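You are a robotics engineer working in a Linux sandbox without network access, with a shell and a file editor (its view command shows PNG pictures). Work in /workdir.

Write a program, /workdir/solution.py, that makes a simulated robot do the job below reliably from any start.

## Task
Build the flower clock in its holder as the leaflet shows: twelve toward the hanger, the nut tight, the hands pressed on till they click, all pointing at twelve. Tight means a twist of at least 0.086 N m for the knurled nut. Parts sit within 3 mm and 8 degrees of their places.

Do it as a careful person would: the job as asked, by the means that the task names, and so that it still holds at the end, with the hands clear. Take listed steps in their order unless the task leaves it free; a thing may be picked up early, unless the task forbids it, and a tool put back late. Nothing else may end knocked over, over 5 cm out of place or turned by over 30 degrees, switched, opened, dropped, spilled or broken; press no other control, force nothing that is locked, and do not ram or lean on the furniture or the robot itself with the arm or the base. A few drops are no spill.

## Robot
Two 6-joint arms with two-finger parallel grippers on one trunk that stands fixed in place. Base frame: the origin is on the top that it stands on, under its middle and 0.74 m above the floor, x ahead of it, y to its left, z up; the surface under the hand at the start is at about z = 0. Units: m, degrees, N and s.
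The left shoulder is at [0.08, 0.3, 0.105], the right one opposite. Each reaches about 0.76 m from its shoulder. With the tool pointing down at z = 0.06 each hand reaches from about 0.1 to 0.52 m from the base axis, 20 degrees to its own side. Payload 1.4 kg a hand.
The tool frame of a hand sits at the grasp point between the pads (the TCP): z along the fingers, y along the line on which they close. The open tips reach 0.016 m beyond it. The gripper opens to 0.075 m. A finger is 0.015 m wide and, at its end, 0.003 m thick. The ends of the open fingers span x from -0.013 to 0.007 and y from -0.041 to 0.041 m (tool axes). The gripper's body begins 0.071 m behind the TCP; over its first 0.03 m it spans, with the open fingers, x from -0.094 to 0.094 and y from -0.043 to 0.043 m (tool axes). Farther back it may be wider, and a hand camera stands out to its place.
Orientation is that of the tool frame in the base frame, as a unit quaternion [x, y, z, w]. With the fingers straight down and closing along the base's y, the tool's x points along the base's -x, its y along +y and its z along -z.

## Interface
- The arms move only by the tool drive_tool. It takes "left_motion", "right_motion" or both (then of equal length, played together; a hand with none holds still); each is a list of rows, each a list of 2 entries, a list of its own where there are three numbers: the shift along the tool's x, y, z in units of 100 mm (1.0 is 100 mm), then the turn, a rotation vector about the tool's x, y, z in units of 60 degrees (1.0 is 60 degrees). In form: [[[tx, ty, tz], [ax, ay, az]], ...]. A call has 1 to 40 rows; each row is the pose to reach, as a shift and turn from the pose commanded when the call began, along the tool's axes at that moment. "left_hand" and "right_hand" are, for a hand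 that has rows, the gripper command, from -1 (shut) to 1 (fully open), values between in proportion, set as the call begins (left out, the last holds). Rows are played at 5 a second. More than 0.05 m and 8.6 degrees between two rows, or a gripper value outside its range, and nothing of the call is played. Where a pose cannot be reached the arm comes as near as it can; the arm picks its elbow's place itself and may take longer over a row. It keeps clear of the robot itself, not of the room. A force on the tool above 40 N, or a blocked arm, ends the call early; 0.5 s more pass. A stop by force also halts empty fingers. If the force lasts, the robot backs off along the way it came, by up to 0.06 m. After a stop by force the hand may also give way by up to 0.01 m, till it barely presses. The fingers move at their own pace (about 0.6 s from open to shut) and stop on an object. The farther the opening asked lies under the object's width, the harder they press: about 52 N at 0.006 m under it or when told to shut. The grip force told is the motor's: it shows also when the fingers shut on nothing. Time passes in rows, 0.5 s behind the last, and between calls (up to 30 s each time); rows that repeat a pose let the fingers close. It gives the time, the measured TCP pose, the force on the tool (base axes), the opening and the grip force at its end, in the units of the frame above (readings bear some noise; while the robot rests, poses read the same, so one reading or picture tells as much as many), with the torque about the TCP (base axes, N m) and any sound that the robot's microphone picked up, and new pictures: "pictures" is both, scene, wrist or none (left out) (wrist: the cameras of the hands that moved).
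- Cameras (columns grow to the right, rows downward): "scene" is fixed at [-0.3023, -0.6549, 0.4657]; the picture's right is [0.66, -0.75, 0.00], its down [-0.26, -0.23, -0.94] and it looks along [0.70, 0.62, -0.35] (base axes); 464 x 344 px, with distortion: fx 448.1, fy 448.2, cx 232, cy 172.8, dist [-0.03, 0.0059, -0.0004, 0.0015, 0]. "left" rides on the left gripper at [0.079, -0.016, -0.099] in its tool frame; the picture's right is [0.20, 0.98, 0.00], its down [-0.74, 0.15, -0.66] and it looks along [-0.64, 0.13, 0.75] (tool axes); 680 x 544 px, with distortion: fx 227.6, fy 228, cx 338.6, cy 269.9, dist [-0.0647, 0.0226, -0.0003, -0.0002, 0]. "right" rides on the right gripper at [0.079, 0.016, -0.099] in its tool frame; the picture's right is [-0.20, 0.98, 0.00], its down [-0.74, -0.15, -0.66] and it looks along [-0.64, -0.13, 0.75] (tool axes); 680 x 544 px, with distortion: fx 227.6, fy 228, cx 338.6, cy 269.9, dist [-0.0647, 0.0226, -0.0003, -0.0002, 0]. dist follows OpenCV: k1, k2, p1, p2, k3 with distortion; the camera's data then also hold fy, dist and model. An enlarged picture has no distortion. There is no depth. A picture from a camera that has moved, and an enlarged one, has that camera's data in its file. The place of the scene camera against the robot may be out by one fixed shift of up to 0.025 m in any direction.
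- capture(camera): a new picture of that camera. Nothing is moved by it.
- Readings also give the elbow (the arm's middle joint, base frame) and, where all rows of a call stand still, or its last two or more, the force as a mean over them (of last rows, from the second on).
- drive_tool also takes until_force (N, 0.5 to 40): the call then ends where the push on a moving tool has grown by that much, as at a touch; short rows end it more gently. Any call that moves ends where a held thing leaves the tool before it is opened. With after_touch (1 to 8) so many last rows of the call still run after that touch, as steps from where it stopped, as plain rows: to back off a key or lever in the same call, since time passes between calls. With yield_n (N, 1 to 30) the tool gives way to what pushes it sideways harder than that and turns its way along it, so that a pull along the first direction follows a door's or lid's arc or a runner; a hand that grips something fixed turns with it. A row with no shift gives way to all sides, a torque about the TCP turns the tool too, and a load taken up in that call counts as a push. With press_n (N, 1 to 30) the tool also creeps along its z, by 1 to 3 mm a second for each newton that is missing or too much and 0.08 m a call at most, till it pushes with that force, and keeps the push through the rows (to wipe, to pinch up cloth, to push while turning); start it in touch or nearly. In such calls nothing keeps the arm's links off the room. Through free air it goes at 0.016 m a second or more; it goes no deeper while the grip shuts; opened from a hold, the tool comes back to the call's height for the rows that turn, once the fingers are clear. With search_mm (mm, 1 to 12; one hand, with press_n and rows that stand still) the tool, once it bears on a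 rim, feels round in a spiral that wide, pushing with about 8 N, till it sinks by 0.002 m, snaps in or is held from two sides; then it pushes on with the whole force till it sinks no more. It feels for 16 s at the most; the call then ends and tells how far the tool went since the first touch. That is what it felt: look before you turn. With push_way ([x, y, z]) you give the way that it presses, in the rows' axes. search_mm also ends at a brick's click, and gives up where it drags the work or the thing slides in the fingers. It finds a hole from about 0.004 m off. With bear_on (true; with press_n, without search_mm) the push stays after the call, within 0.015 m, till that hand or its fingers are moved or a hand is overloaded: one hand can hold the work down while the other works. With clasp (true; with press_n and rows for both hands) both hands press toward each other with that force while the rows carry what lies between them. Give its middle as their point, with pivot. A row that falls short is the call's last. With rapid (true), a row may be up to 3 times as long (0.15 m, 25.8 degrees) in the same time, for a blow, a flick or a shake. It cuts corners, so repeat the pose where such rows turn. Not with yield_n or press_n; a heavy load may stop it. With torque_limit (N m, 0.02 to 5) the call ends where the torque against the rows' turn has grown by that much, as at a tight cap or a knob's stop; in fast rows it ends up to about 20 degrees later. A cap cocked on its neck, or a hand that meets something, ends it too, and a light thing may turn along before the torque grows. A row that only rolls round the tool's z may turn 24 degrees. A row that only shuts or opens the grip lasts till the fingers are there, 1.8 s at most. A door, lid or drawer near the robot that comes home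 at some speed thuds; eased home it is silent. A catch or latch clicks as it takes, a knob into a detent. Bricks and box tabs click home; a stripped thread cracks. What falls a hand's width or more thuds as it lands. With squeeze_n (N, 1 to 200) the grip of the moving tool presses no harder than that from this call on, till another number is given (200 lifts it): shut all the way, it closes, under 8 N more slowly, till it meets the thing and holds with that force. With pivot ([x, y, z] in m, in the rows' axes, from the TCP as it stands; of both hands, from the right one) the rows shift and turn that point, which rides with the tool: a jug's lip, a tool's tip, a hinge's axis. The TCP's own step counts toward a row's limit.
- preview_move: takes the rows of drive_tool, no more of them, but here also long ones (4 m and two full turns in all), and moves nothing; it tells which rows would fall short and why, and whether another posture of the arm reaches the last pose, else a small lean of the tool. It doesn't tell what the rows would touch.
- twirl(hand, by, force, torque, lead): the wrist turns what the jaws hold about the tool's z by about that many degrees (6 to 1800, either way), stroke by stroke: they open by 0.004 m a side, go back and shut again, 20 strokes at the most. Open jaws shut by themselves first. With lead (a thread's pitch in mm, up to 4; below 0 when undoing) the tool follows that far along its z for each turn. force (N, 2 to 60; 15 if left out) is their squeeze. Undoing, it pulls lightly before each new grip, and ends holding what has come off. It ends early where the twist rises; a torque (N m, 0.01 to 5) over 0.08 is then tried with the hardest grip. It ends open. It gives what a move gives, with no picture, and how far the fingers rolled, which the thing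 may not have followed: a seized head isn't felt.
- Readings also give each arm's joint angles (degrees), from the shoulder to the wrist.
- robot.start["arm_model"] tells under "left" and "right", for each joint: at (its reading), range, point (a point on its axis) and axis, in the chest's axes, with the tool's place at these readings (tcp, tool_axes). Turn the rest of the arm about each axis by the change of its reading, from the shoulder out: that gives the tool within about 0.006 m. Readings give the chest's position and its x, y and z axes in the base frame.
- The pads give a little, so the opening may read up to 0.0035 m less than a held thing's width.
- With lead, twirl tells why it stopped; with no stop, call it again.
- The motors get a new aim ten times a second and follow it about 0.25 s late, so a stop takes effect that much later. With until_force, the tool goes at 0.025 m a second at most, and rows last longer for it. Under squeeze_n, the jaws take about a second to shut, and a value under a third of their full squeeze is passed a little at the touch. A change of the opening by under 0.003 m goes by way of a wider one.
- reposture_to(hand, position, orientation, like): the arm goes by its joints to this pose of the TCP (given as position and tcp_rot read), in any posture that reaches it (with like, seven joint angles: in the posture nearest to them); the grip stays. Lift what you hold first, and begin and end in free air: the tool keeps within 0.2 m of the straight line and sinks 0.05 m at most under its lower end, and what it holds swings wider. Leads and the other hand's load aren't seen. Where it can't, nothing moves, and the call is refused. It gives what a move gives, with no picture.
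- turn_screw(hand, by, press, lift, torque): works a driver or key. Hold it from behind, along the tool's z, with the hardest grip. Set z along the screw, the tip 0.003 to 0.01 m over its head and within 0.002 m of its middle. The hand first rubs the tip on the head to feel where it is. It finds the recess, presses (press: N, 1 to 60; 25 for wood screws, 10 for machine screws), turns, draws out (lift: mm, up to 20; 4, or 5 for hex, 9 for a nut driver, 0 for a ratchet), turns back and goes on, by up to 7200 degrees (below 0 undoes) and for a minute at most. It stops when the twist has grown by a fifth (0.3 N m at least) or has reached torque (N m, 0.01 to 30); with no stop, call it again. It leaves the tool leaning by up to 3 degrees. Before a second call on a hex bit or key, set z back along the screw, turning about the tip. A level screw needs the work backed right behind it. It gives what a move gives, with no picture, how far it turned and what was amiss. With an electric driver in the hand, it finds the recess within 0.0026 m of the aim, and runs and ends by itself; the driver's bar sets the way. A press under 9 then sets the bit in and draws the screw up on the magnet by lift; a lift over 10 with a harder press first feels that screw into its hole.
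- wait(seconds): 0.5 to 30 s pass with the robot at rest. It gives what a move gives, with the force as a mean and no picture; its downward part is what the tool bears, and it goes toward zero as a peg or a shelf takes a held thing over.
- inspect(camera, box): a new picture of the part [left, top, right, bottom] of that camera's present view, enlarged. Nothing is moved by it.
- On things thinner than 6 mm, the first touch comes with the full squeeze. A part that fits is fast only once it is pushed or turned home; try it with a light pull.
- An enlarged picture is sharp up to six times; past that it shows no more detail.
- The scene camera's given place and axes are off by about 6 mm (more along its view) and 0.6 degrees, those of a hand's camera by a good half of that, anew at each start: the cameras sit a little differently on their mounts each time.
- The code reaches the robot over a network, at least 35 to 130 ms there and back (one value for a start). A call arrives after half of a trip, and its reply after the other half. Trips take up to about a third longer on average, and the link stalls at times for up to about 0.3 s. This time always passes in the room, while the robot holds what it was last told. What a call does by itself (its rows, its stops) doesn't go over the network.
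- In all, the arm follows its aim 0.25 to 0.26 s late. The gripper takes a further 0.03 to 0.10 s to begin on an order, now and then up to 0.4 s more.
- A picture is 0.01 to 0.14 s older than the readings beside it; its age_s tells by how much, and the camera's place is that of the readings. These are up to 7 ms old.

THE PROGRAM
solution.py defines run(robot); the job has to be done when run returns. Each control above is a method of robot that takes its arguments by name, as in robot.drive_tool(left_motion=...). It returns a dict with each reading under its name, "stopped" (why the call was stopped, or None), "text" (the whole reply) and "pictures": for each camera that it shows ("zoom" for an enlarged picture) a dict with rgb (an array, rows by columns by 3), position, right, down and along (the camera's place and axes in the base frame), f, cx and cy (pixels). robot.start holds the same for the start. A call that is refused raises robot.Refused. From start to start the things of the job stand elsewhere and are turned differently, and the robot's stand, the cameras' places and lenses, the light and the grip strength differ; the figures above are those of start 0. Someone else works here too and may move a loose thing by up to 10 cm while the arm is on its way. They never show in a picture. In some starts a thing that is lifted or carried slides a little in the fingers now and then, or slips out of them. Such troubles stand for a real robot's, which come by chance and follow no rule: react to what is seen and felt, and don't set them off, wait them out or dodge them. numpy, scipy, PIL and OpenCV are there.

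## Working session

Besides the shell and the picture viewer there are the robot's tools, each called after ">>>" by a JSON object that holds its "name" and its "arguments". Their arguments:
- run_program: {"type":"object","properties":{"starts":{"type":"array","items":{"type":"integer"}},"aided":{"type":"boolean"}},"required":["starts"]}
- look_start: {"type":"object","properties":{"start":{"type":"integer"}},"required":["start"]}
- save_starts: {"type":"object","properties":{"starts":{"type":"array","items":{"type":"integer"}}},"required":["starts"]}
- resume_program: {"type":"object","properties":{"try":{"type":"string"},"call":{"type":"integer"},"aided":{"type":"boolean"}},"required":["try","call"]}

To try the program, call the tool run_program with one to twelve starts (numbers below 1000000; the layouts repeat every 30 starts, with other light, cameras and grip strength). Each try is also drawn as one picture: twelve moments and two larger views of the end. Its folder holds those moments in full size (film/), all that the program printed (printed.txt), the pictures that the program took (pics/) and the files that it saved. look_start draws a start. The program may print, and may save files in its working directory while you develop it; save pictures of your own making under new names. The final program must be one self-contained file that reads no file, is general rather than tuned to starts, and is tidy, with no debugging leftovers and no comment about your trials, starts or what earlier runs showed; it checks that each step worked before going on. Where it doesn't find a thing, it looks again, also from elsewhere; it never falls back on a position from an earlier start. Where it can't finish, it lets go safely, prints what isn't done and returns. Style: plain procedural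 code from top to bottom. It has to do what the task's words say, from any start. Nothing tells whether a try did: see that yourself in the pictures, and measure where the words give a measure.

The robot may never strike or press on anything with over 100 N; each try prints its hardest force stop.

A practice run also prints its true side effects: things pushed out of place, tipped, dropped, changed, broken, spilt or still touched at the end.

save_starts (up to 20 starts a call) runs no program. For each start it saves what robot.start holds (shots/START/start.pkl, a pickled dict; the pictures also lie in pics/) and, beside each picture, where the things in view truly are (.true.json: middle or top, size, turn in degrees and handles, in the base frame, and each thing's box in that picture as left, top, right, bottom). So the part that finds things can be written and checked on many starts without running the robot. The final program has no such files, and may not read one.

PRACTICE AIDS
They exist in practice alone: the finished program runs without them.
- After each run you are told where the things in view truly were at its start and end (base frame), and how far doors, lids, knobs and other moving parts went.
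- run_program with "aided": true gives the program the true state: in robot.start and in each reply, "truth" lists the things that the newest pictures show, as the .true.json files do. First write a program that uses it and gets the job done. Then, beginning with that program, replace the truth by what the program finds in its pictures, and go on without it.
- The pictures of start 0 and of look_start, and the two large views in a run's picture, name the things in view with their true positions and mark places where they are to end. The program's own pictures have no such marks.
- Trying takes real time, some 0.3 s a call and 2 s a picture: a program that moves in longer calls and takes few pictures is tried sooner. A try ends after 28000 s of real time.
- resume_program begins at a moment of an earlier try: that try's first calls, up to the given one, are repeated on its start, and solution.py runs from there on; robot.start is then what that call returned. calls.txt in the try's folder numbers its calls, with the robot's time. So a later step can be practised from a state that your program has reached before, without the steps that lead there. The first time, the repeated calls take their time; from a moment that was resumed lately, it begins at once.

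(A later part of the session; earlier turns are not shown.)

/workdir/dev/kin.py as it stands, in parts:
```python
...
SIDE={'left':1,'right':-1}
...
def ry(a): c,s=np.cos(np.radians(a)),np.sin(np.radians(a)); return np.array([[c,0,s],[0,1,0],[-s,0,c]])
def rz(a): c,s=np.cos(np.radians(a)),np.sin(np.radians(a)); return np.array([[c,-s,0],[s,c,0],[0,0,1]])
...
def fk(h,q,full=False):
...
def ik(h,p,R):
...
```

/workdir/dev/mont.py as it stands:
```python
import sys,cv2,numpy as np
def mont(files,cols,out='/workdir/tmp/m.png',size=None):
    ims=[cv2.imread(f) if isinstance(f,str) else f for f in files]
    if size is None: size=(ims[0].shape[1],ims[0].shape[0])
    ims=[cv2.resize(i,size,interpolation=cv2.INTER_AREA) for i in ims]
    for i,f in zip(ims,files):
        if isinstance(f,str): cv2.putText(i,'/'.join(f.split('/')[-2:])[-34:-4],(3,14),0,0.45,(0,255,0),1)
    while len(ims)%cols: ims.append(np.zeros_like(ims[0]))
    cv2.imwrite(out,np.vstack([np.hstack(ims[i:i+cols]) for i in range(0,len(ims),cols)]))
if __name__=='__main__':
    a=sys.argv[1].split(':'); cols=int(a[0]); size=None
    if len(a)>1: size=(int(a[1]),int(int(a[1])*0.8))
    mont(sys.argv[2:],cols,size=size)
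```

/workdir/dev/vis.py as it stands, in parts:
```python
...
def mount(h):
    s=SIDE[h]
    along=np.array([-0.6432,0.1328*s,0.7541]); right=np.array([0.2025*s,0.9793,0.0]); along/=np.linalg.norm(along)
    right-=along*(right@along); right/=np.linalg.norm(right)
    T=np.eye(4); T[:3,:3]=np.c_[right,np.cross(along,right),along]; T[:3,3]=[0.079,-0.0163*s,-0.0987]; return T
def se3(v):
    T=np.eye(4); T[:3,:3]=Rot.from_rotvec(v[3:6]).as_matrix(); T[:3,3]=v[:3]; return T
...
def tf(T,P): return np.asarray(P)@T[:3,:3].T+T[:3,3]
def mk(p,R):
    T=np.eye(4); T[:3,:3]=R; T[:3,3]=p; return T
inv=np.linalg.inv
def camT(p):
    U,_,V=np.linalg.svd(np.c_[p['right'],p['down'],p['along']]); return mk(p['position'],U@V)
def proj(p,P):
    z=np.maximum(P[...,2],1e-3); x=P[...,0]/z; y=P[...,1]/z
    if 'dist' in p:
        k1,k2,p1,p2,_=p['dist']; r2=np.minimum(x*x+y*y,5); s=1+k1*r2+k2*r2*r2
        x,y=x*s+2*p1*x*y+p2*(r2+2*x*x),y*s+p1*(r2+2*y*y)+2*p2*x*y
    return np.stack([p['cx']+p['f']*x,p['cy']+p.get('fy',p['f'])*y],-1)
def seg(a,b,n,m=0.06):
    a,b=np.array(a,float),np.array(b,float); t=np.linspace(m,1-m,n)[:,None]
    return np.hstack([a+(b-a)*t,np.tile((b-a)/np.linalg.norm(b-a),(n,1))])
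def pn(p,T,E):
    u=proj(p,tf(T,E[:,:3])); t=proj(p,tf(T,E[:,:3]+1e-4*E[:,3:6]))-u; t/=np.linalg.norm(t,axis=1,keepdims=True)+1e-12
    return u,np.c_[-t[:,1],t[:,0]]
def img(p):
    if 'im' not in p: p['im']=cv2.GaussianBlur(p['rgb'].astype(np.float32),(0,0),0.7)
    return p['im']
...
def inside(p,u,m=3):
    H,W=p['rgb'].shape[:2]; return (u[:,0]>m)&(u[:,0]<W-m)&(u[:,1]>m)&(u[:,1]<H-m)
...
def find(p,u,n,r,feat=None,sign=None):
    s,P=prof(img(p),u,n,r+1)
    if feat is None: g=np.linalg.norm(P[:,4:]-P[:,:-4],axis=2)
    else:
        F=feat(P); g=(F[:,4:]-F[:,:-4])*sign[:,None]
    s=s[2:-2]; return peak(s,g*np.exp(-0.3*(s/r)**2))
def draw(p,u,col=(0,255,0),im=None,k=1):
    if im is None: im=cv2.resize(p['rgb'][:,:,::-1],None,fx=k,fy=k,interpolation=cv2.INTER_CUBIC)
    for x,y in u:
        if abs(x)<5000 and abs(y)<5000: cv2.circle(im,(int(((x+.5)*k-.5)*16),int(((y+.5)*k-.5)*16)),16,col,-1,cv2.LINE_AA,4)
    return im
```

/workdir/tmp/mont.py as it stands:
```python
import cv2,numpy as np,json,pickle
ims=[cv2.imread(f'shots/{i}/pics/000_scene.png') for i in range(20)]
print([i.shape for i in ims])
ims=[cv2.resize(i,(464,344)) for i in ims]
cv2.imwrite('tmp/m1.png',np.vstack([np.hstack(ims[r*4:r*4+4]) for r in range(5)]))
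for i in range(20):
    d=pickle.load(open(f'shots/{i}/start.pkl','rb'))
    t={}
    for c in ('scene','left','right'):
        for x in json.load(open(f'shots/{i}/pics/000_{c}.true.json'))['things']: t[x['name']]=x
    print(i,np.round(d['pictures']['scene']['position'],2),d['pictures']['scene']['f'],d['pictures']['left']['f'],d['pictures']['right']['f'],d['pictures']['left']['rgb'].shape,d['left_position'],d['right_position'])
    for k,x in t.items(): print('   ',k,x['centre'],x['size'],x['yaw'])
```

View /workdir/tmp/m.png

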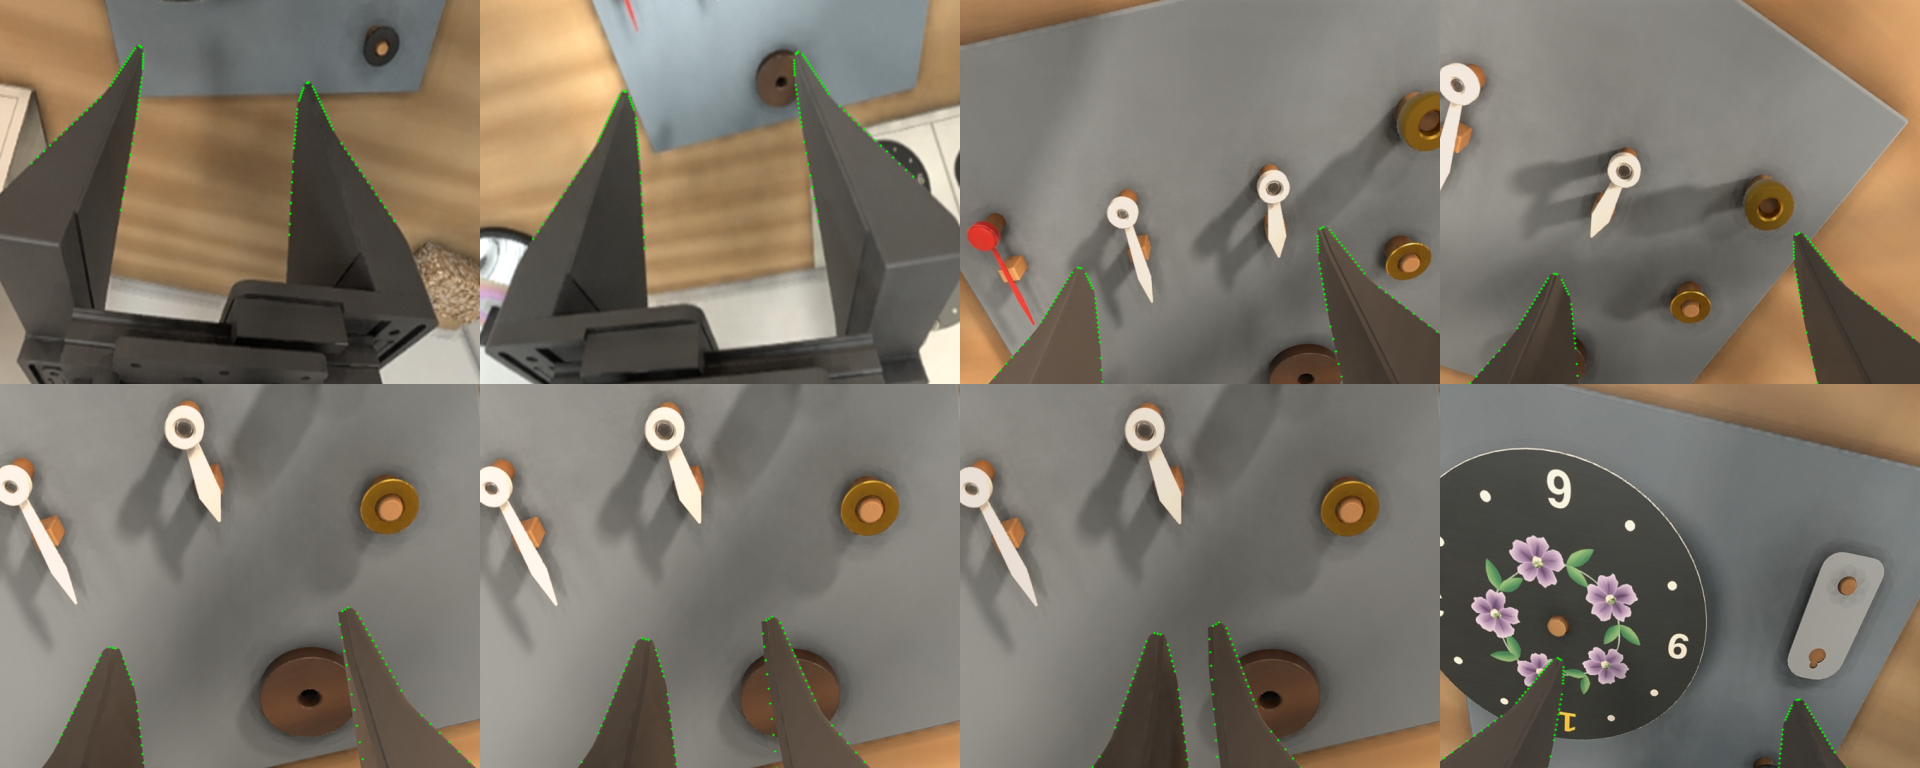

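```bash
cd /workdir; cat > dev/fitfix.py <<'E'
import pickle,glob,sys
from vis import *
from mont import mont
V,off=pickle.load(open('fing.pkl','rb'))
def gmask(p,Tct,w,pad=4):
    m=np.zeros(p['rgb'].shape[:2],np.uint8)
    for s in(1,-1):
        for idx in([0,1,2,4,5],[2,3,5,6]):
            P=np.c_[V[idx,0],s*(w*500+V[idx,1]),V[idx,2]]/1000
            if 3 in idx: P=np.vstack([P,[[.008,s*w/2,-.05],[.008,s*(w/2+.028),-.058],[-.05,s*w/2,-.05],[.008,s*(w/2+.02),-.075]]])
            cv2.fillConvexPoly(m,cv2.convexHull(proj(p,tf(Tct,P)).astype(np.int32)),1)
    P=np.array([[x,y,z] for x in(-.07,.008) for y in(-.052,.052) for z in(-.058,-.14)])
    Pc=tf(Tct,P); Pc[:,2]=np.maximum(Pc[:,2],.02)
    cv2.fillConvexPoly(m,cv2.convexHull(proj({k:p[k] for k in('f','cx','cy')},Pc).astype(np.int32)),1)
    k=int(pad*p['f']/227.6); return cv2.dilate(m,np.ones((2*k+1,2*k+1),np.uint8))
def blue(P): return (P[...,2]-P[...,0])/(P.sum(-1)+20)*300
def box(ax,ay,z0,z1,c,n,sign,top=True,bottom=True,vert=False):
    """silhouette edges as seen from c; last column: polarity"""
    C=np.array([[ax,ay],[-ax,ay],[-ax,-ay],[ax,-ay]]); E=[]
    fr=[c[1]>ay,c[0]<-ax,c[1]<-ay,c[0]>ax]
    for i in range(4):
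        a,b=C[i],C[(i+1)%4]
        if (bottom if fr[i] else top): z=z0 if fr[i] else z1; E.append(seg([*a,z],[*b,z],n))
        if vert and fr[i]!=fr[i-1]: E.append(seg([*a,z1],[*a,z0],n//2,.15) if fr[i] else seg([*a,z0],[*a,z1],n//2,.15))
    E=np.vstack(E); return np.c_[E,np.full(len(E),sign)]
def hidden(P,c,ax,ay,z0,z1):
    d=c-P; lo=(np.array([-ax,-ay,z0])-P)/d; hi=(np.array([ax,ay,z1])-P)/d
    return np.minimum(np.maximum(lo,hi).min(1),1)>np.maximum(np.minimum(lo,hi).max(1),0.002)
def holder(D,c):
    a,t,b,hb,m,zm=D[:6]/1000
    E1=box(a,a,0,t,c,24,1); E2=box(b,b,t,hb,c,20,-1,vert=True); E3=box(m,m,hb,zm,c,16,1,bottom=False)
    return np.vstack([E1,E2,E3]),len(E1),len(E2)
def hvis(D,c):
    E,n1,n2=holder(D,c); a,t,b,hb,m,zm=D[:6]/1000
    v=np.ones(len(E),bool); v[:n1]=~hidden(E[:n1,:3],c,b+.003,b+.003,0,hb+.002); v[:n1+n2]&=~hidden(E[:n1+n2,:3],c,m+.001,m+.001,hb,zm+.001)
    g=c+(E[:,:3]-c)*((c[2]-t)/(c[2]-E[:,2]))[:,None]; v[n1:n1+n2]&=(abs(g[n1:n1+n2,:2]).max(1)<a-.003)
    g=c+(E[:,:3]-c)*((c[2]-hb)/(c[2]-E[:,2]))[:,None]; v[n1+n2:]&=(abs(g[n1+n2:,:2]).max(1)<b-.002)
    return E,v
def board(D,c):
    E=box(D[6]/1000,D[7]/1000,0,D[8]/1000,c,40,1); return E,np.ones(len(E),bool)
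D0=np.array([65,6,40,48,28,57,110,120,8.])
views=[]
for s in(0,2,3,10):
    dd=pickle.load(open(f'../runs/007_start{s}/data.pkl','rb')); tr={t['name']:t for t in dd['truth']}
    for i,x in enumerate(dd['D']):
        if x['tag'] not in('hold','board','surv'): continue
        h=x['h']; names=['clock holder'] if x['tag']=='hold' else ['hands board' if h=='right' else 'dial board']
        if x['tag']=='surv': names=['clock holder','hands board' if h=='right' else 'dial board']
        F=[(holder if 'holder' in n else board,mk([*tr[n]['centre'][:2],0],rz(tr[n]['yaw']+90))) for n in names]
        pics=[x['pic']]+([dd['D'][i+1]['pic']] if x['tag']!='surv' else [])
        Tct=inv(mount(h)@se3(off[s,h]))
        views.append(dict(s=s,h=h,x=x,F=F,pics=pics,T=camT(x['pic'])@se3(off[s,h]),masks=[gmask(p,Tct,.075) for p in pics]))
def measure(v,D,r,wide=False):
    M=[]
    for p,mask in list(zip(v['pics'],v['masks']))[:1 if wide else 2]:
        for f,W in v['F']:
            T=inv(v['T'])@W; c=inv(T)[:3,3]; E,ok=(hvis if f is holder else board)(D,c); u,n=pn(p,T,E); z=p['f']/227.6
            ok&=inside(p,u,6)&(tf(T,E[:,:3])[:,2]>.03); ui=np.clip(u.astype(int),0,[679,543]); ok&=mask[ui[:,1],ui[:,0]]==0
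            u=np.clip(u,-100,1000)
            d,g=find(p,u,n,int(r*z**.8+.5),blue,-E[:,6])
            if r<4:
                d2,_=find(p,u+n*d[:,None],n,int(1.2*z**.8+.5)); d=d+d2
            M.append((p,f,W,c,u+n*d[:,None],n,(ok&(g>6))/z**.5))
    return M
def resid(M,T,D): return np.concatenate([((proj(p,tf(inv(T)@W,f(D,c)[0][:,:3]))-m)*n).sum(1)*w for p,f,W,c,m,n,w in M])
def step(v,M,D,r):
    for _ in range(4):
        r0=resid(M,v['T'],D); J=np.stack([(resid(M,v['T']@se3(e*1e-5),D)-r0)/1e-5 for e in np.eye(6)],1); W=1/(1+(r0/(r*.25))**2)**2
        v['T']=v['T']@se3(-np.linalg.solve(J.T@(J*W[:,None])+np.diag(1/np.array([.003]*3+[.02]*3)**2)*r,J.T@(W*r0)))
    return r0,J,W
D=D0.copy()
for v in views:
    p=v['pics'][0]; B=cv2.GaussianBlur(blue(img(p)),(0,0),2); gx,gy=cv2.Sobel(B,-1,1,0),cv2.Sobel(B,-1,0,1); best=(-1e9,)
    for a in np.radians(np.arange(-8,8.1,1)):
      for b in np.radians(np.arange(-8,8.1,1)):
        T=v['T']@se3([0,0,0,a,b,0]); sc=0
        for f,W in v['F']:
            E,ok=(hvis if f is holder else board)(D,(inv(W)@T)[:3,3]); u,n=pn(p,inv(T)@W,E); ok&=inside(p,u); x,y=np.clip(u,0,[679,543]).astype(int).T
            sc+=(np.clip(-(gx[y,x]*n[:,0]+gy[y,x]*n[:,1])*E[:,6],-20,40)*ok*(v['masks'][0][y,x]==0)).sum()
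        if sc>best[0]: best=(sc,T)
    v['T']=best[1]
    for r in(14,10,7,5): step(v,measure(v,D,r,True),D,r)
for r in(5,4,3,3,2,2,1.5,1.5):
    H=np.diag(1/np.array([.02,3,3,.1,.02,3,.02,.02,.1])**2); g=H@(D-D0); rs=[]
    for v in views:
        M=measure(v,D,r); r0,J,W=step(v,M,D,r); r0=resid(M,v['T'],D); v['rms']=np.median(abs(r0[r0!=0])); v['n']=(abs(r0[r0!=0])<.7).sum()
        if v['x']['tag']=='surv': continue
        JD=np.stack([(resid(M,v['T'],D+e*.01)-r0)/.01 for e in np.eye(9)],1); A=np.linalg.solve(J.T@(J*W[:,None])+np.eye(6),J.T@(JD*W[:,None])); JD=JD-J@A
        H+=JD.T@(JD*W[:,None]); g+=JD.T@(W*r0)
    D-=np.linalg.solve(H,g); print(r,D.round(2),np.median([v['rms'] for v in views]))
out=[]
for v in views:
    h=v['h']; Tr=camT(v['pics'][0])@inv(mount(h)); Tt=v['T']@inv(mount(h)@se3(off[v['s'],h])); q=ik(h,Tr[:3,3],Tr[:3,:3]); qt=ik(h,Tt[:3,3],Tt[:3,:3])
    if v['s']in(0,10): print(v['s'],h[0],v['x']['tag'],v['n'],'%.2f'%v['rms'],q.round(0),(qt-q).round(1) if qt is not None else None,((Tt-Tr)[:3,3]*1000).round(0))
    out.append(dict(s=v['s'],h=h,tag=v['x']['tag'],q=q,qc=v['x']['qc'],Tt=Tt,Tr=Tr,T=v['T'],F=[W for f,W in v['F']],pics=[{k:a for k,a in p.items() if k!='im'} for p in v['pics']],n=v['n'],rms=v['rms'],r=v['x']['r']))
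pickle.dump(out,open('views.pkl','wb'))
ims=[]
for v in [views[i] for i in(0,2,6,7,9,16)]:
    for p in v['pics'][-1:] if len(ims)%2 else v['pics'][:1]:
        im=None
        for pp,f,W,c,m,n,w in measure(v,D,2):
            if pp is p: im=draw(p,proj(p,tf(inv(v['T'])@W,f(D,c)[0][:,:3]))[w>0],im=im)
        ims.append(im)
mont(ims,3,size=(600,480))
E
cd dev; time python3 fitfix.py
```

```text
5 [ 64.99   6.89  39.68  47.93  28.02  55.89 110.   120.     8.  ] 0.2641905945224926
4 [ 64.98   7.15  39.59  47.93  28.06  55.54 110.   120.     8.  ] 0.22001775938934595
3 [ 64.98   7.17  39.37  48.08  28.05  55.1  110.01 119.99   8.  ] 0.18686983815708616
3 [ 64.98   7.15  39.27  48.11  28.05  54.85 110.01 119.99   8.  ] 0.18420363314050534
2 [ 64.98   7.09  39.23  48.12  28.04  54.78 110.01 120.     8.  ] 0.1640520601691439
2 [ 64.98   7.05  39.2   48.12  28.03  54.72 110.01 120.     8.  ] 0.1559059303235696
1.5 [ 64.99   6.99  39.18  48.1   28.02  54.66 110.   120.     8.  ] 0.14711264000766178
1.5 [ 64.99   6.96  39.17  48.09  28.02  54.62 110.   120.     8.  ] 0.1418257623959948
0 r surv 231 0.19 [  2.  -4. 100.  84.  90.   2.] [ 0.2  2.7 -2.4  3.   0.7 -0.5] [-1. -2.  2.]
0 r surv 163 0.12 [42.  4. 93. 83. 90. -8.] [-0.9  1.5 -1.1  2.6  1.5 -1.6] [  2. -11.   1.]
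0 r board 145 0.11 [ -7.  -1. 116.  65.  90. -15.] [ 0.6  3.1 -3.   3.4  0.4 -0.4] [-0.  1.  2.]
0 r board 166 0.09 [ 12.  -5. 120.  65.  90. -35.] [-0.9  3.  -2.8  3.2  0.3 -1.9] [ 1. -5.  2.]
0 r board 161 0.10 [-24.  -5. 119.  57.  91.   7.] [ 1.6  3.  -2.6  3.6  0.4  0.5] [-1.  6.  0.]
0 r board 136 0.09 [  8. -18. 131.  43.  90.   1.] [-0.6  3.4 -1.9  2.4  0.2 -1.4] [-2. -4. -5.]
0 r hold 151 0.18 [45. 19. 82. 58. 90.  1.] [-1.3  1.8 -2.5  4.3  0.1 -2.4] [  2. -13.  -2.]
0 r hold 96 0.11 [ 45.  -1. 112.  25.  91.   0.] [-1.7  1.1 -0.3  2.6 -0.6 -2.4] [  3. -14. -11.]
0 r hold 211 0.16 [40. 33. 62. 85. 90. 85.] [-0.9  3.1 -4.8  5.2  1.  -2.1] [  2. -11.  -1.]
0 r hold 166 0.18 [ 52.  15.  90.  52. 116.  47.] [-1.   0.9 -0.3  2.2  0.9 -2.4] [  2. -14.  -5.]
0 r hold 239 0.22 [ 46.  26.  71.  71. 101.  45.] [-1.3  2.2 -3.1  4.4  0.5 -2.3] [  3. -14.  -1.]
0 r surv 230 0.18 [  2.  -3. 100.  83.  91.   3.] [ 0.5  2.9 -2.5  3.   0.9 -0.4] [-0. -1.  2.]
0 l surv 210 0.23 [ 2. -4. 99. 84. 90.  2.] [-1.5 -0.5  1.   0.3 -2.3 -2.1] [-5.  1. -2.]
0 l surv 191 0.16 [42.  4. 93. 83. 89. -8.] [ 0.1  0.8  0.9 -0.  -0.  -0.1] [-2.  1. -7.]
0 l board 159 0.15 [ -3.   4. 101.  75.  90.  11.] [-0.8  1.5 -1.7  2.2 -2.1 -1.5] [-1. -2.  2.]
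0 l board 164 0.08 [-20.   2. 104.  75.  90.  33.] [-0.4  1.7 -1.6  2.  -2.5 -1.1] [ 1. -5.  2.]
0 l board 137 0.12 [ 13.   1. 104.  66.  88. -12.] [-0.8  1.8 -1.6  2.2 -1.5 -1.4] [-1.  1. -1.]
0 l board 146 0.10 [-17. -11. 116.  50.  89.  -3.] [-0.9  0.5  0.6  0.3 -2.9 -1.7] [-3. -4. -6.]
0 l hold 182 0.12 [47. 22. 78. 60. 89. -0.] [-1.   1.4 -1.   2.5 -1.2 -2.5] [-0.  8. -6.]
0 l hold 91 0.14 [ 47.   2. 109.  25.  90.   0.] [-1.2  1.   0.1  1.7 -1.7 -3. ] [  0.   9. -11.]
0 l hold 204 0.15 [ 54.  17.  87.  53. 117.  48.] [-1.3  1.3 -0.4  1.8 -1.3 -2.8] [  1.  10. -10.]
0 l hold 271 0.19 [ 48.  30.  65.  74. 102.  47.] [-1.2  2.2 -2.3  3.2 -1.  -2.3] [ 1.  9. -5.]
0 l surv 200 0.21 [ 2. -3. 99. 84. 91.  3.] [-1.  -0.4  1.   0.3 -2.  -1.7] [-5. -1. -2.]
10 r surv 190 0.13 [ 2. -4. 99. 84. 90.  2.] [-0.2 -0.5 -0.7  0.1 -1.8  0.7] [1. 5. 4.]
10 r surv 159 0.09 [41.  4. 92. 83. 90. -8.] [ 1.  -1.2  1.4 -1.7 -1.   2. ] [-5.  7. -2.]
10 r board 135 0.08 [  3.  -4. 119.  66.  90.  27.] [-1.1 -1.3  0.3 -0.2 -2.5 -0.6] [0. 3. 4.]
10 r board 169 0.08 [ 20.   4. 111.  65.  90.   5.] [-0.9 -1.5  0.7 -0.5 -2.4 -0.2] [-1.  3.  3.]
10 r board 156 0.08 [-11. -19. 129.  64.  98.  52.] [-1.8 -1.1 -0.  -0.1 -3.  -1. ] [1. 3. 4.]
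10 r board 155 0.07 [ 21.  -8. 123.  48. 107.  43.] [-0.8 -1.4  0.5 -0.1 -2.6 -0. ] [-2.  3.  3.]
10 r hold 157 0.21 [55. 20. 81. 59. 91.  0.] [ 0.  -2.4  2.9 -2.  -1.6  0.3] [-7. -0.  3.]
10 r hold 90 0.14 [ 55.   0. 111.  25.  90.   0.] [ 0.2 -2.7  3.  -2.  -1.4  0. ] [-8. -2.  3.]
10 r hold 233 0.18 [50. 34. 60. 85. 91. 85.] [ 0.1 -1.9  2.5 -1.8 -1.5  0.3] [-5.  2.  3.]
10 r hold 201 0.16 [ 63.  20.  83.  60. 120.  59.] [ 0.5 -1.2  1.6 -0.8 -1.4  0.8] [-8.  1. -1.]
10 r hold 269 0.13 [ 56.  29.  67.  75. 103.  55.] [-0.1 -2.   2.7 -1.8 -1.7  0.6] [-5.  0.  2.]
10 r surv 185 0.13 [  2.  -3. 100.  83.  91.   3.] [ 0.1 -0.4 -0.7  0.1 -1.7  0.7] [2. 6. 4.]
10 l surv 216 0.18 [ 2. -4. 99. 84. 89.  2.] [-0.9 -3.3  2.9 -2.4 -1.2 -5.5] [-3.  4. -1.]
10 l surv 184 0.14 [42.  4. 92. 83. 90. -8.] [ 1.6 -0.3 -0.5 -0.3  0.  -2.9] [-1. -5.  3.]
10 l board 140 0.12 [  5.   4. 102.  75.  90.   3.] [ 0.5 -1.9  1.4 -1.3 -0.4 -4.4] [-1.  0.  1.]
10 l board 158 0.09 [-13.   4. 102.  75.  90.  25.] [ 0.  -1.7  1.1 -1.2 -0.6 -4.9] [-2.  1.  2.]
10 l board 127 0.09 [ 20.  -3. 108.  67.  87. -20.] [ 1.4 -1.5  0.9 -1.1  0.2 -3.6] [ 0. -3.  2.]
10 l board 137 0.11 [-11. -10. 115.  51.  86. -11.] [ 0.7 -1.2  0.   0.1  0.1 -4.2] [-0.  0.  5.]
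10 l hold 275 0.15 [43. 23. 76. 80. 89. 42.] [ 1.7 -0.6  0.7 -1.5  0.6 -3.2] [-4. -5. -0.]
10 l hold 168 0.10 [46.  7. 96. 57. 89.  1.] [ 1.6 -1.4  1.6 -2.   1.1 -3.4] [-2. -4.  1.]
10 l hold 83 0.20 [ 46. -14. 123.  27.  89.   1.] [ 2.  -2.2  2.2 -2.3  1.9 -3.8] [-4. -1.  3.]
10 l hold 272 0.19 [ 50.  23.  76.  80.  90. -42.] [ 1.1 -0.9  1.3 -2.2  0.4 -3.4] [ 1. -7. -1.]
10 l hold 199 0.16 [42. 20. 82. 79. 90. 84.] [ 2.  -0.  -0.2 -0.7  1.  -2.8] [-6. -7. -0.]
10 l hold 201 0.23 [ 56.   4. 103.  53. 118.  52.] [ 2.1 -0.1  0.3 -0.4  1.2 -3. ] [-7. -4.  0.]
10 l hold 253 0.16 [ 48.  13.  89.  68. 102.  48.] [ 1.6 -0.5  0.7 -1.1  0.8 -3.1] [-5. -4.  0.]
10 l surv 195 0.19 [ 2. -3. 99. 83. 91.  3.] [-0.3 -3.3  2.8 -2.4 -0.7 -4.9] [-3.  3. -1.]
real	2m19.420s
user	2m16.413s
sys	0m2.511s
```

View /workdir/tmp/m.png

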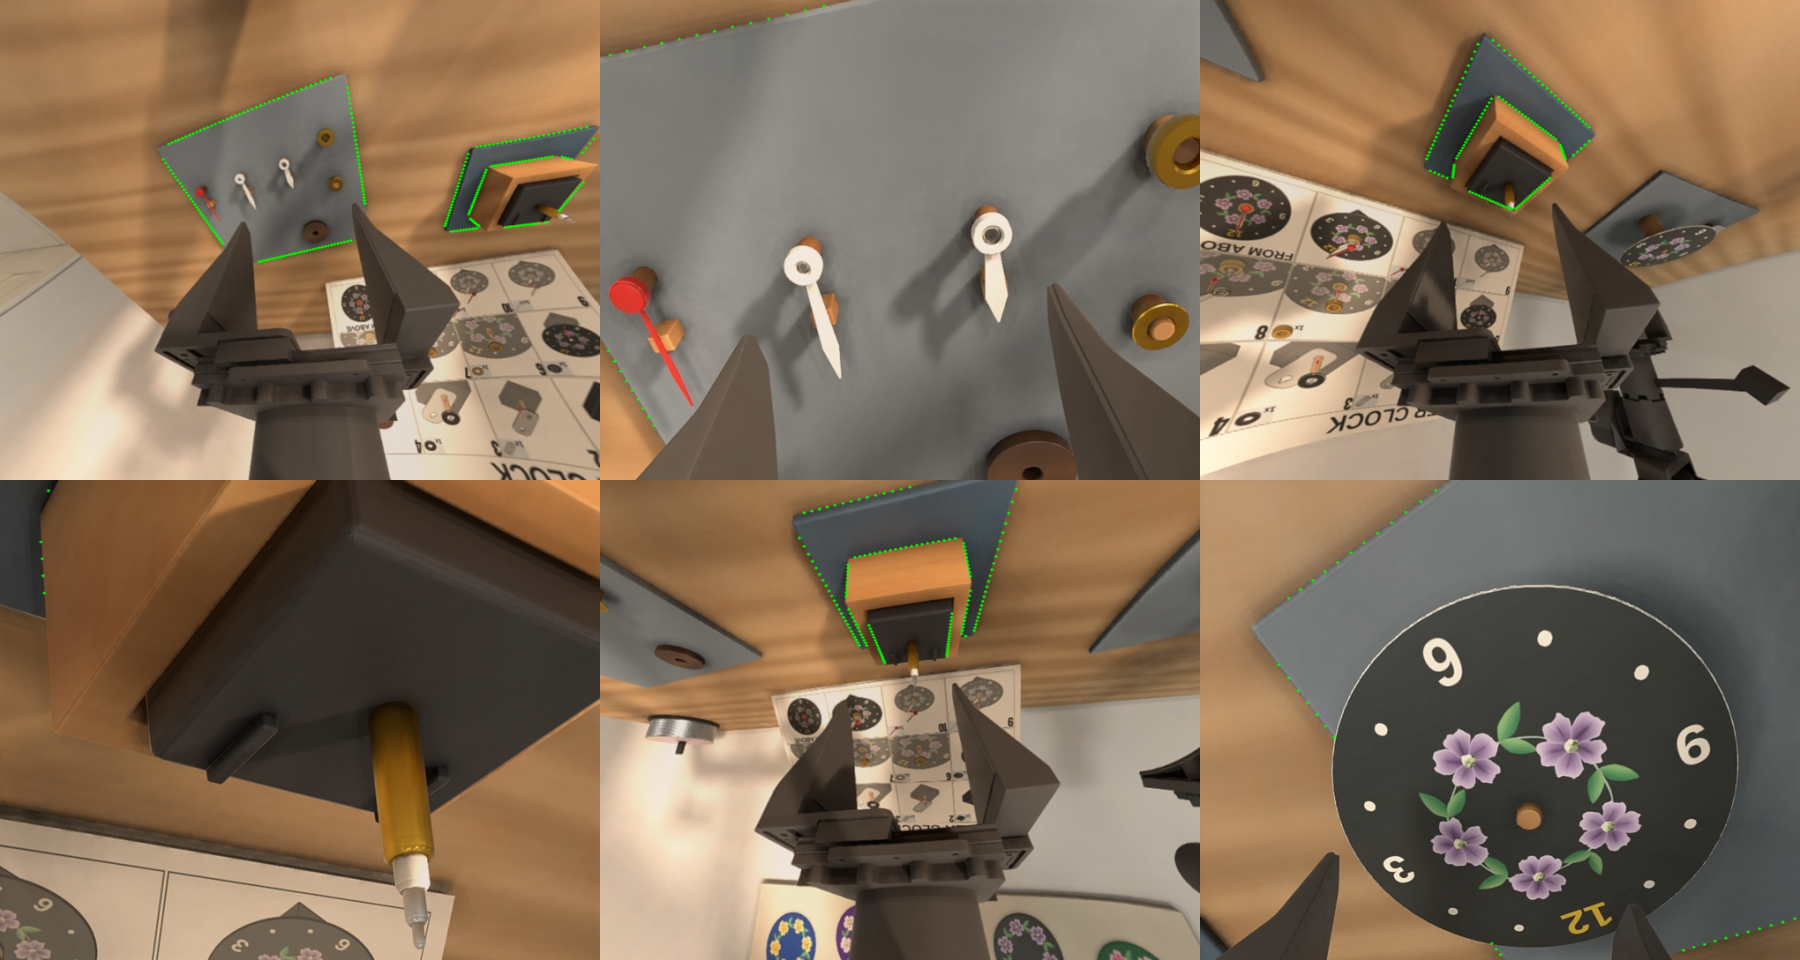

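```bash
cd /workdir; cat > dev/fiterr.py <<'E'
import pickle
from vis import *
Vw=pickle.load(open('views.pkl','rb'))
def frames(h,q):
    s=SIDE[h]; out=[]
    R=np.eye(3); p=np.array([0.06,0.3*s,0.064]); out.append((p,R,np.array([0,0,-s])))
    R=rz(-s*q[0]); p=p+R@[0.02,0,0.041]; out.append((p,R,R[:,1]))
    R=R@ry(q[1]); p=p+R@[0,0,0.264]; out.append((p,R,R[:,1]))
    R=R@ry(q[2]-90); p=p+R@[0.245,0,0.06]; out.append((p,R,R[:,1]))
    R=R@ry(q[3]); p=p+R@[0.074,0,0]; out.append((p,R,s*R[:,2]))
    R=R@rz(s*(q[4]-90)); out.append((p,R,-s*R[:,0]))
    return out
def grav(h,q):
    F=frames(h,q); p,R=fk(h,q); P=[f[0] for f in F]
    ms=[(1,1.4,(P[1]+P[2])/2),(2,1.0,(P[2]+P[3])/2),(3,.47,(P[3]+P[4])/2),(4,.4,P[4]+F[5][1][:,0]*.02),(5,.7,p+R@[-.03,0,-.09])]
    return np.array([sum(np.cross(c-F[j][0],[0,0,-9.8*m])@F[j][2] for k,m,c in ms if k>=j) for j in range(6)])
def cols(v,kinds):
    h=v['h']; F=frames(h,v['q']); tp=v['Tr'][:3,3]; Rt=v['Tr'][:3,:3]; C=[]; sg=[]
    rot=lambda p,a: np.r_[np.cross(a,tp-p),a]; d=np.radians(1)
    J=[rot(p,a) for p,R,a in F]
    if 'o' in kinds: C+=J; sg+=[2*d]*6
    if 'b' in kinds: C+=[rot(F[0][0],e) for e in np.eye(3)[:2]]+[np.r_[e,0,0,0] for e in np.eye(3)]; sg+=[d]*2+[.003]*3
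    if 't' in kinds: C+=[rot(tp,Rt@e) for e in np.eye(3)]+[np.r_[Rt@e,0,0,0] for e in np.eye(3)]; sg+=[.3*d]*3+[.0007]*3
    if 'g' in kinds: g=grav(h,v['q']); C+=[J[j]*g[j] for j in(1,2,3,4,5)]; sg+=[.2*d,.2*d,d,d,2*d]
    if 'k' in kinds: C+=[J[j]*np.clip((v['qc']-v['q'])[j]/[.3,.5,.4,.6,.6,.6][j],-1,1) for j in range(6)]; sg+=[.3*d]*6
    if 's' in kinds: C+=[J[j]*(v['q'][j]-[20,10,95,65,90,0][j]) for j in range(6)]; sg+=[.02*d]*6
    if 'a' in kinds:
        for p,R,a in F[1:]: C+=[rot(p,R@e) for e in np.eye(3)]; sg+=[.5*d]*3
    if 'l' in kinds:
        for p,R,a in F[1:]: C+=[np.r_[R@e,0,0,0] for e in np.eye(3)]; sg+=[.001]*3
    return np.array(C).T,np.array(sg)
w=np.array([1/.0007]*3+[1/np.radians(.25)]*3)
import sys
for kinds in sys.argv[1:]:
    res=[]; X=[]
    for s in(0,2,3,10):
        for h in SIDE:
            vs=[v for v in Vw if v['s']==s and v['h']==h and v['tag']!='surv' and v['n']>110]
            A=[cols(v,kinds)[0]*w[:,None] for v in vs]; sg=cols(vs[0],kinds)[1]
            b=[np.r_[(v['Tt']-v['Tr'])[:3,3],Rot.from_matrix(v['Tt'][:3,:3]@v['Tr'][:3,:3].T).as_rotvec()]*w for v in vs]
            sol=lambda A,b: np.linalg.solve(np.vstack(A).T@np.vstack(A)+np.diag(1/sg**2),np.vstack(A).T@np.concatenate(b))
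            X.append(sol(A,b)/sg)
            for i in range(len(vs)): res.append((b[i]-A[i]@sol(A[:i]+A[i+1:],b[:i]+b[i+1:]))/w)
    res=np.array(res)*[1e3,1e3,1e3,57.3,57.3,57.3]; print(kinds,'LOO rms',np.sqrt((res**2).mean(0)).round(2),'med',np.median(abs(res),0).round(2))
print(np.array(X).round(1))
E
cd dev; python3 fiterr.py o ot ob obt otg otk ots ota otl otbgksal otgk
```

```text
o LOO rms [2.51 3.37 2.49 0.59 0.56 0.25] med [1.61 2.25 1.89 0.47 0.46 0.19]
ot LOO rms [2.42 3.24 2.04 0.55 0.54 0.24] med [1.27 1.82 1.13 0.37 0.35 0.18]
ob LOO rms [1.12 1.2  0.96 0.28 0.33 0.21] med [0.75 0.72 0.45 0.17 0.19 0.17]
obt LOO rms [1.07 1.05 0.87 0.26 0.32 0.21] med [0.71 0.7  0.39 0.17 0.19 0.17]
otg LOO rms [2.03 3.08 1.19 0.64 0.61 0.26] med [1.24 1.78 0.65 0.38 0.3  0.19]
otk LOO rms [2.59 3.64 2.16 0.59 0.56 0.44] med [1.59 2.02 1.34 0.42 0.36 0.27]
ots LOO rms [1.61 1.57 1.36 0.6  0.57 0.56] med [1.   0.95 0.67 0.38 0.29 0.41]
ota LOO rms [2.37 3.06 2.03 0.51 0.47 0.32] med [1.49 1.81 1.17 0.27 0.29 0.18]
otl LOO rms [1.87 2.87 1.35 0.61 0.48 0.26] med [1.07 1.58 0.7  0.43 0.33 0.22]
otbgksal LOO rms [0.95 1.02 0.92 0.31 0.37 0.24] med [0.64 0.53 0.42 0.22 0.19 0.14]
otgk LOO rms [2.22 3.36 1.45 0.63 0.64 0.41] med [1.29 1.6  0.97 0.4  0.29 0.26]
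[[-0.8  0.9 -1.4  1.1 -1.3 -1.1 -1.1 -1.3  1.  -0.6 -2.6  0.4 -0.3  1.8  0.1 -3.6  0.1  1.  -0.4 -0.9  0.5 -0.3  0.5]
 [-0.6  1.8 -1.8  1.8 -0.1 -0.9  0.8 -1.7 -1.  -2.8  2.5  0.4 -1.   1.2  1.3 -1.3  0.  -0.2 -0.5 -0.5  0.7 -0.1  0.8]
 [ 0.2 -0.3 -0.1 -0.1  0.4  0.8 -0.9 -2.  -0.3  2.3  0.4 -1.9  0.4  0.4  0.3  0.3  0.  -0.2  0.3  0.4  0.3  0.1  0.1]
 [ 0.5 -1.  -0.  -0.3  0.3  0.8 -0.7 -1.6  0.8  0.9 -1.9 -0.6  0.8  0.5  0.2 -0.1  0.  -1.1 -0.1 -0.1 -0.4 -0.3 -0.2]
 [-0.5  1.4 -2.4  1.6 -0.4 -1.2 -0.3  0.  -0.4 -3.7  1.7 -1.4 -0.5  2.7  0.5 -0.9  0.   0.1 -0.1  0.1  0.7  1.3  0.7]
 [-0.3  1.2 -1.3  1.4 -0.1 -0.6 -0.9 -1.6 -0.3  0.5  0.8 -0.2 -0.4  0.7  0.7 -1.1  0.1  1.7 -0.2 -1.1  0.4  0.3  0.5]
 [ 0.6 -0.8  0.1 -0.5  0.1 -1.8 -0.3 -1.4  0.1  2.1  0.6 -0.6  1.   0.   0.4  0.6  0.  -0.5  0.  -0.  -0.8 -0.2 -0.2]
 [-0.1 -0.7 -0.2 -0.1 -0.9  0.2 -1.7 -0.7  0.6  0.3 -1.9 -0.9  0.6  0.5  0.6  0.6 -0.  -0.6 -0.8 -0.5 -0.2 -0.4 -0.2]]
```

```bash
cd /workdir; cat > dev/rect.py <<'E'
from vis import *
def rect(p,Tco,o,ex,ey,w,h,res,grid=1):
    """view of the plane o+a*ex+b*ey (mm), a in w range, b in h range"""
    a,b=np.meshgrid(np.arange(w[0],w[1],res),np.arange(h[1],h[0],-res))
    P=(np.array(o)+a[...,None]*np.array(ex)+b[...,None]*np.array(ey))/1000
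    u=proj(p,tf(Tco,P)).astype(np.float32); im=cv2.remap(p['rgb'],u[...,0],u[...,1],cv2.INTER_CUBIC)[:,:,::-1].copy()
    if grid:
        for v in np.arange(np.ceil(h[0]/grid)*grid,h[1],grid):
            y=int(round((h[1]-v)/res)); big=round(v/grid)%5==0; cv2.line(im,(0,y),(14 if big else 6,y),(0,255,0),1)
            if big: cv2.putText(im,f'{v:g}',(16,y+4),0,.4,(0,255,0),1)
        for v in np.arange(np.ceil(w[0]/grid)*grid,w[1],grid):
            x=int(round((v-w[0])/res)); big=round(v/grid)%5==0; H=im.shape[0]; cv2.line(im,(x,H),(x,H-(14 if big else 6)),(0,255,0),1)
            if big: cv2.putText(im,f'{v:g}',(x-8,H-17),0,.4,(0,255,0),1)
    return im
E
cat > tmp/p.py <<'E'
import sys,pickle; sys.path.insert(0,'/workdir/dev')
from rect import *
Vw=pickle.load(open('dev/views.pkl','rb')); ims=[]
for v in Vw:
    if v['tag']=='hold' and v['s'] in(10,2):
        T=inv(v['T'])@v['F'][0]; c=inv(T)[:3,3]; el=np.degrees(np.arctan2(c[2]-.085,np.hypot(*c[:2])))
        if el<33:
            d=c[:2]/np.hypot(*c[:2]); ims.append(rect(v['pics'][1],T,[0,0,0],[-d[1],d[0],0],[0,0,1],(-7,7),(50,98),0.06)); print(round(el))
cv2.imwrite('tmp/m.png',np.hstack(ims[:8]))
E
python3 tmp/p.py
```

```text
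23
28
23
27
24
28
24
27
```

View /workdir/tmp/m.png

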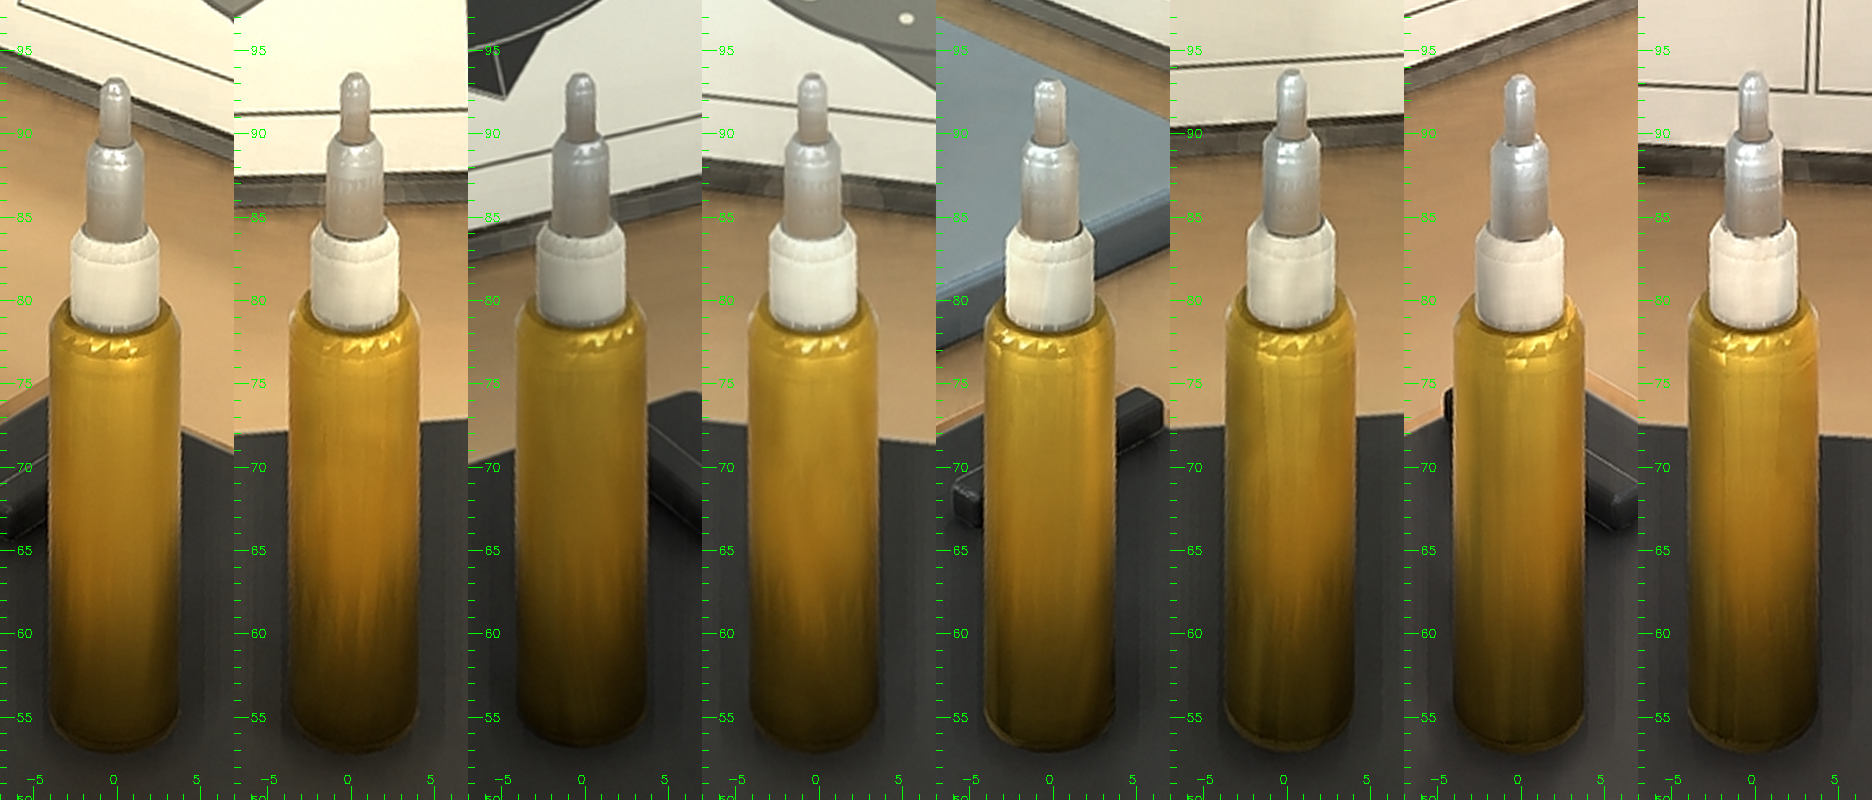

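```bash
cd /workdir; cat > tmp/p.py <<'E'
import sys,pickle; sys.path.insert(0,'/workdir/dev')
from rect import *
Vw=pickle.load(open('dev/views.pkl','rb'))
def best(h,X,k=0):
    c=[]
    for v in Vw:
        if v['tag']=='board' and v['h']==h and v['s'] in (10,3):
            T=inv(v['T'])@v['F'][0]; u=proj(v['pics'][1],tf(T,np.array(X)/1000)); cam=inv(T)[:3,3]*1000-X
            if 60<u[0]<620 and 60<u[1]<330: c.append((np.hypot(*cam[:2])/cam[2],len(c),v['pics'][1],T))
    c.sort(); return c[k][2:]
R=lambda h,X,w,hh,res,k=0: rect(*best(h,X,k),X,[1,0,0],[0,1,0],w,hh,res)
r1=np.hstack([R('right',X,(-12,12),(-12,12),.08) for X in([0,85,21.6],[-60,85,28])]+[R('left',[70,75,22.5],(-14,14),(-12,12),.08),R('left',[-58,75,21],(-20,52),(-12,12),.08)])
r2=np.hstack([R('right',X,(-9,L),(-9,9),.08) for X,L in(([-45,30,25],37),([-45,-30,25],50))]); r2=np.hstack([r2,R('left',[-58,75,21],(-20,23),(0,18),.08)])
r3=np.hstack([R('right',[-45,-90,26],(-9,53),(-18,18),.08),R('right',[-45,30,25],(-9,37),(-18,18),.08,-1),R('right',[-60,85,28],(-20,20),(-18,18),.08,-1)])
W=1850; f=lambda r: np.pad(r,((0,0),(0,max(0,W-r.shape[1])),(0,0)))[:,:W]
cv2.imwrite('tmp/m.png',np.vstack([f(r1),f(r2),f(r3)]))
cv2.imwrite('tmp/m2.png',rect(*best('left',[-35,-50,64.2]),[-35,-50,64.2],[1,0,0],[0,1,0],(-65,65),(-65,65),.2,2))
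E
python3 tmp/p.py
```

```text
Traceback (most recent call last):
  File "/workdir/tmp/p.py", line 12, in <module>
    r1=np.hstack([R('right',X,(-12,12),(-12,12),.08) for X in([0,85,21.6],[-60,85,28])]+[R('left',[70,75,22.5],(-14,14),(-12,12),.08),R('left',[-58,75,21],(-20,52),(-12,12),.08)])
                                                                                         ~^^^^^^^^^^^^^^^^^^^^^^^^^^^^^^^^^^^^^^^^^^^
  File "/workdir/tmp/p.py", line 11, in <lambda>
    R=lambda h,X,w,hh,res,k=0: rect(*best(h,X,k),X,[1,0,0],[0,1,0],w,hh,res)
                                     ~~~~^^^^^^^
  File "/workdir/tmp/p.py", line 10, in best
    c.sort(); return c[k][2:]
                     ~^^^
IndexError: list index out of range
```

View /workdir/tmp/m.png

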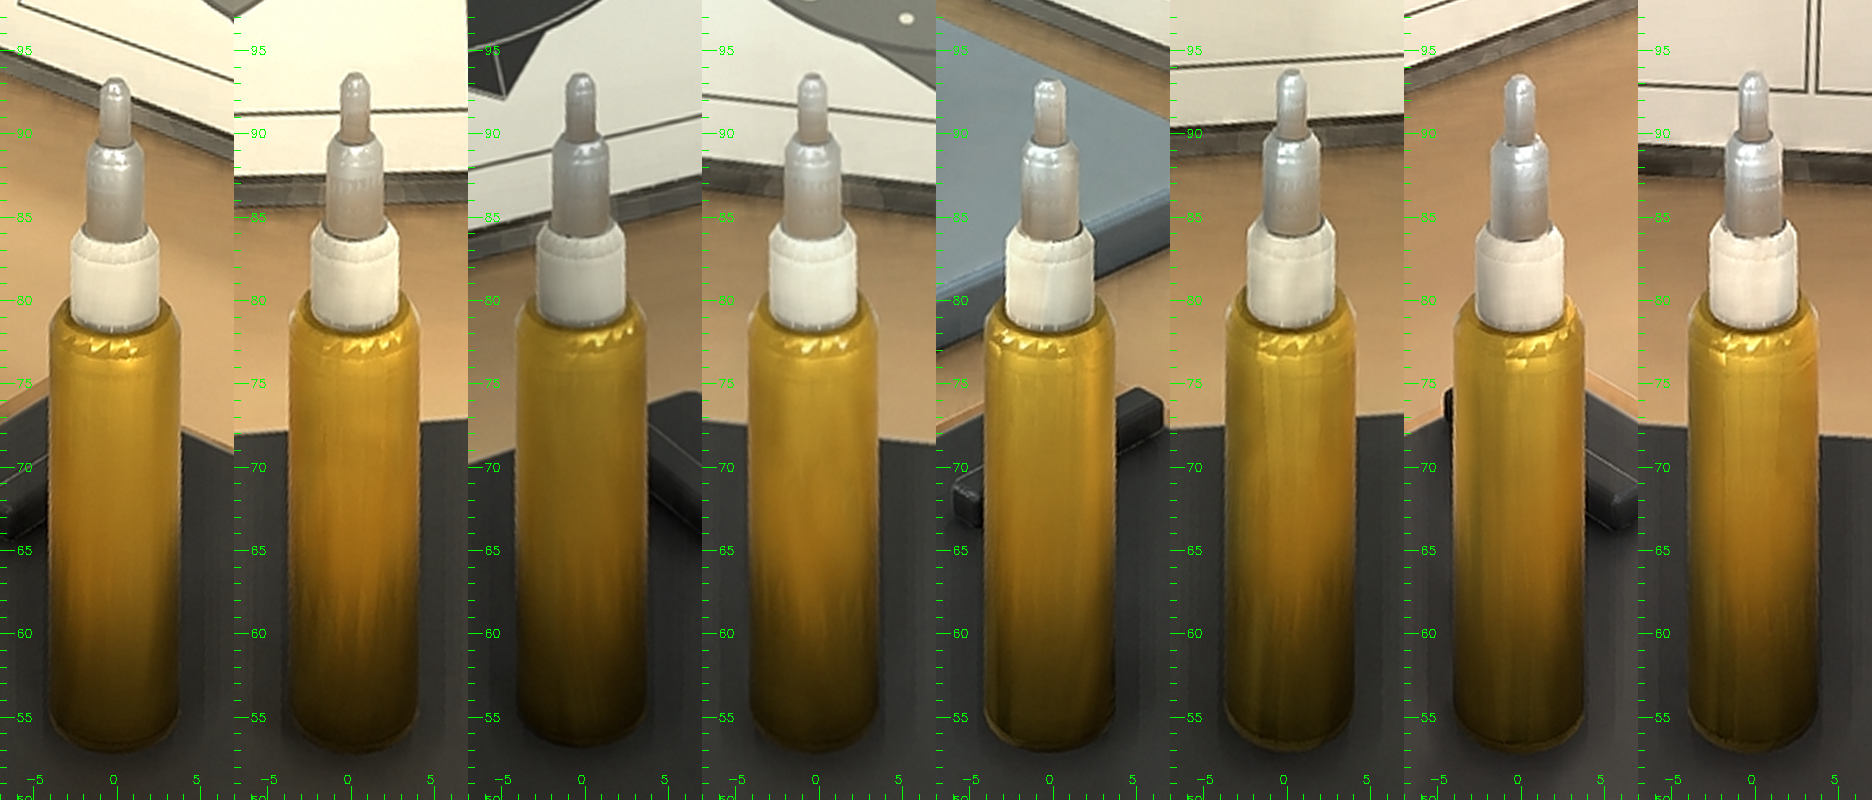

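View /workdir/tmp/m2.png

```text
The path /workdir/tmp/m2.png does not exist. Please provide a valid path.
```

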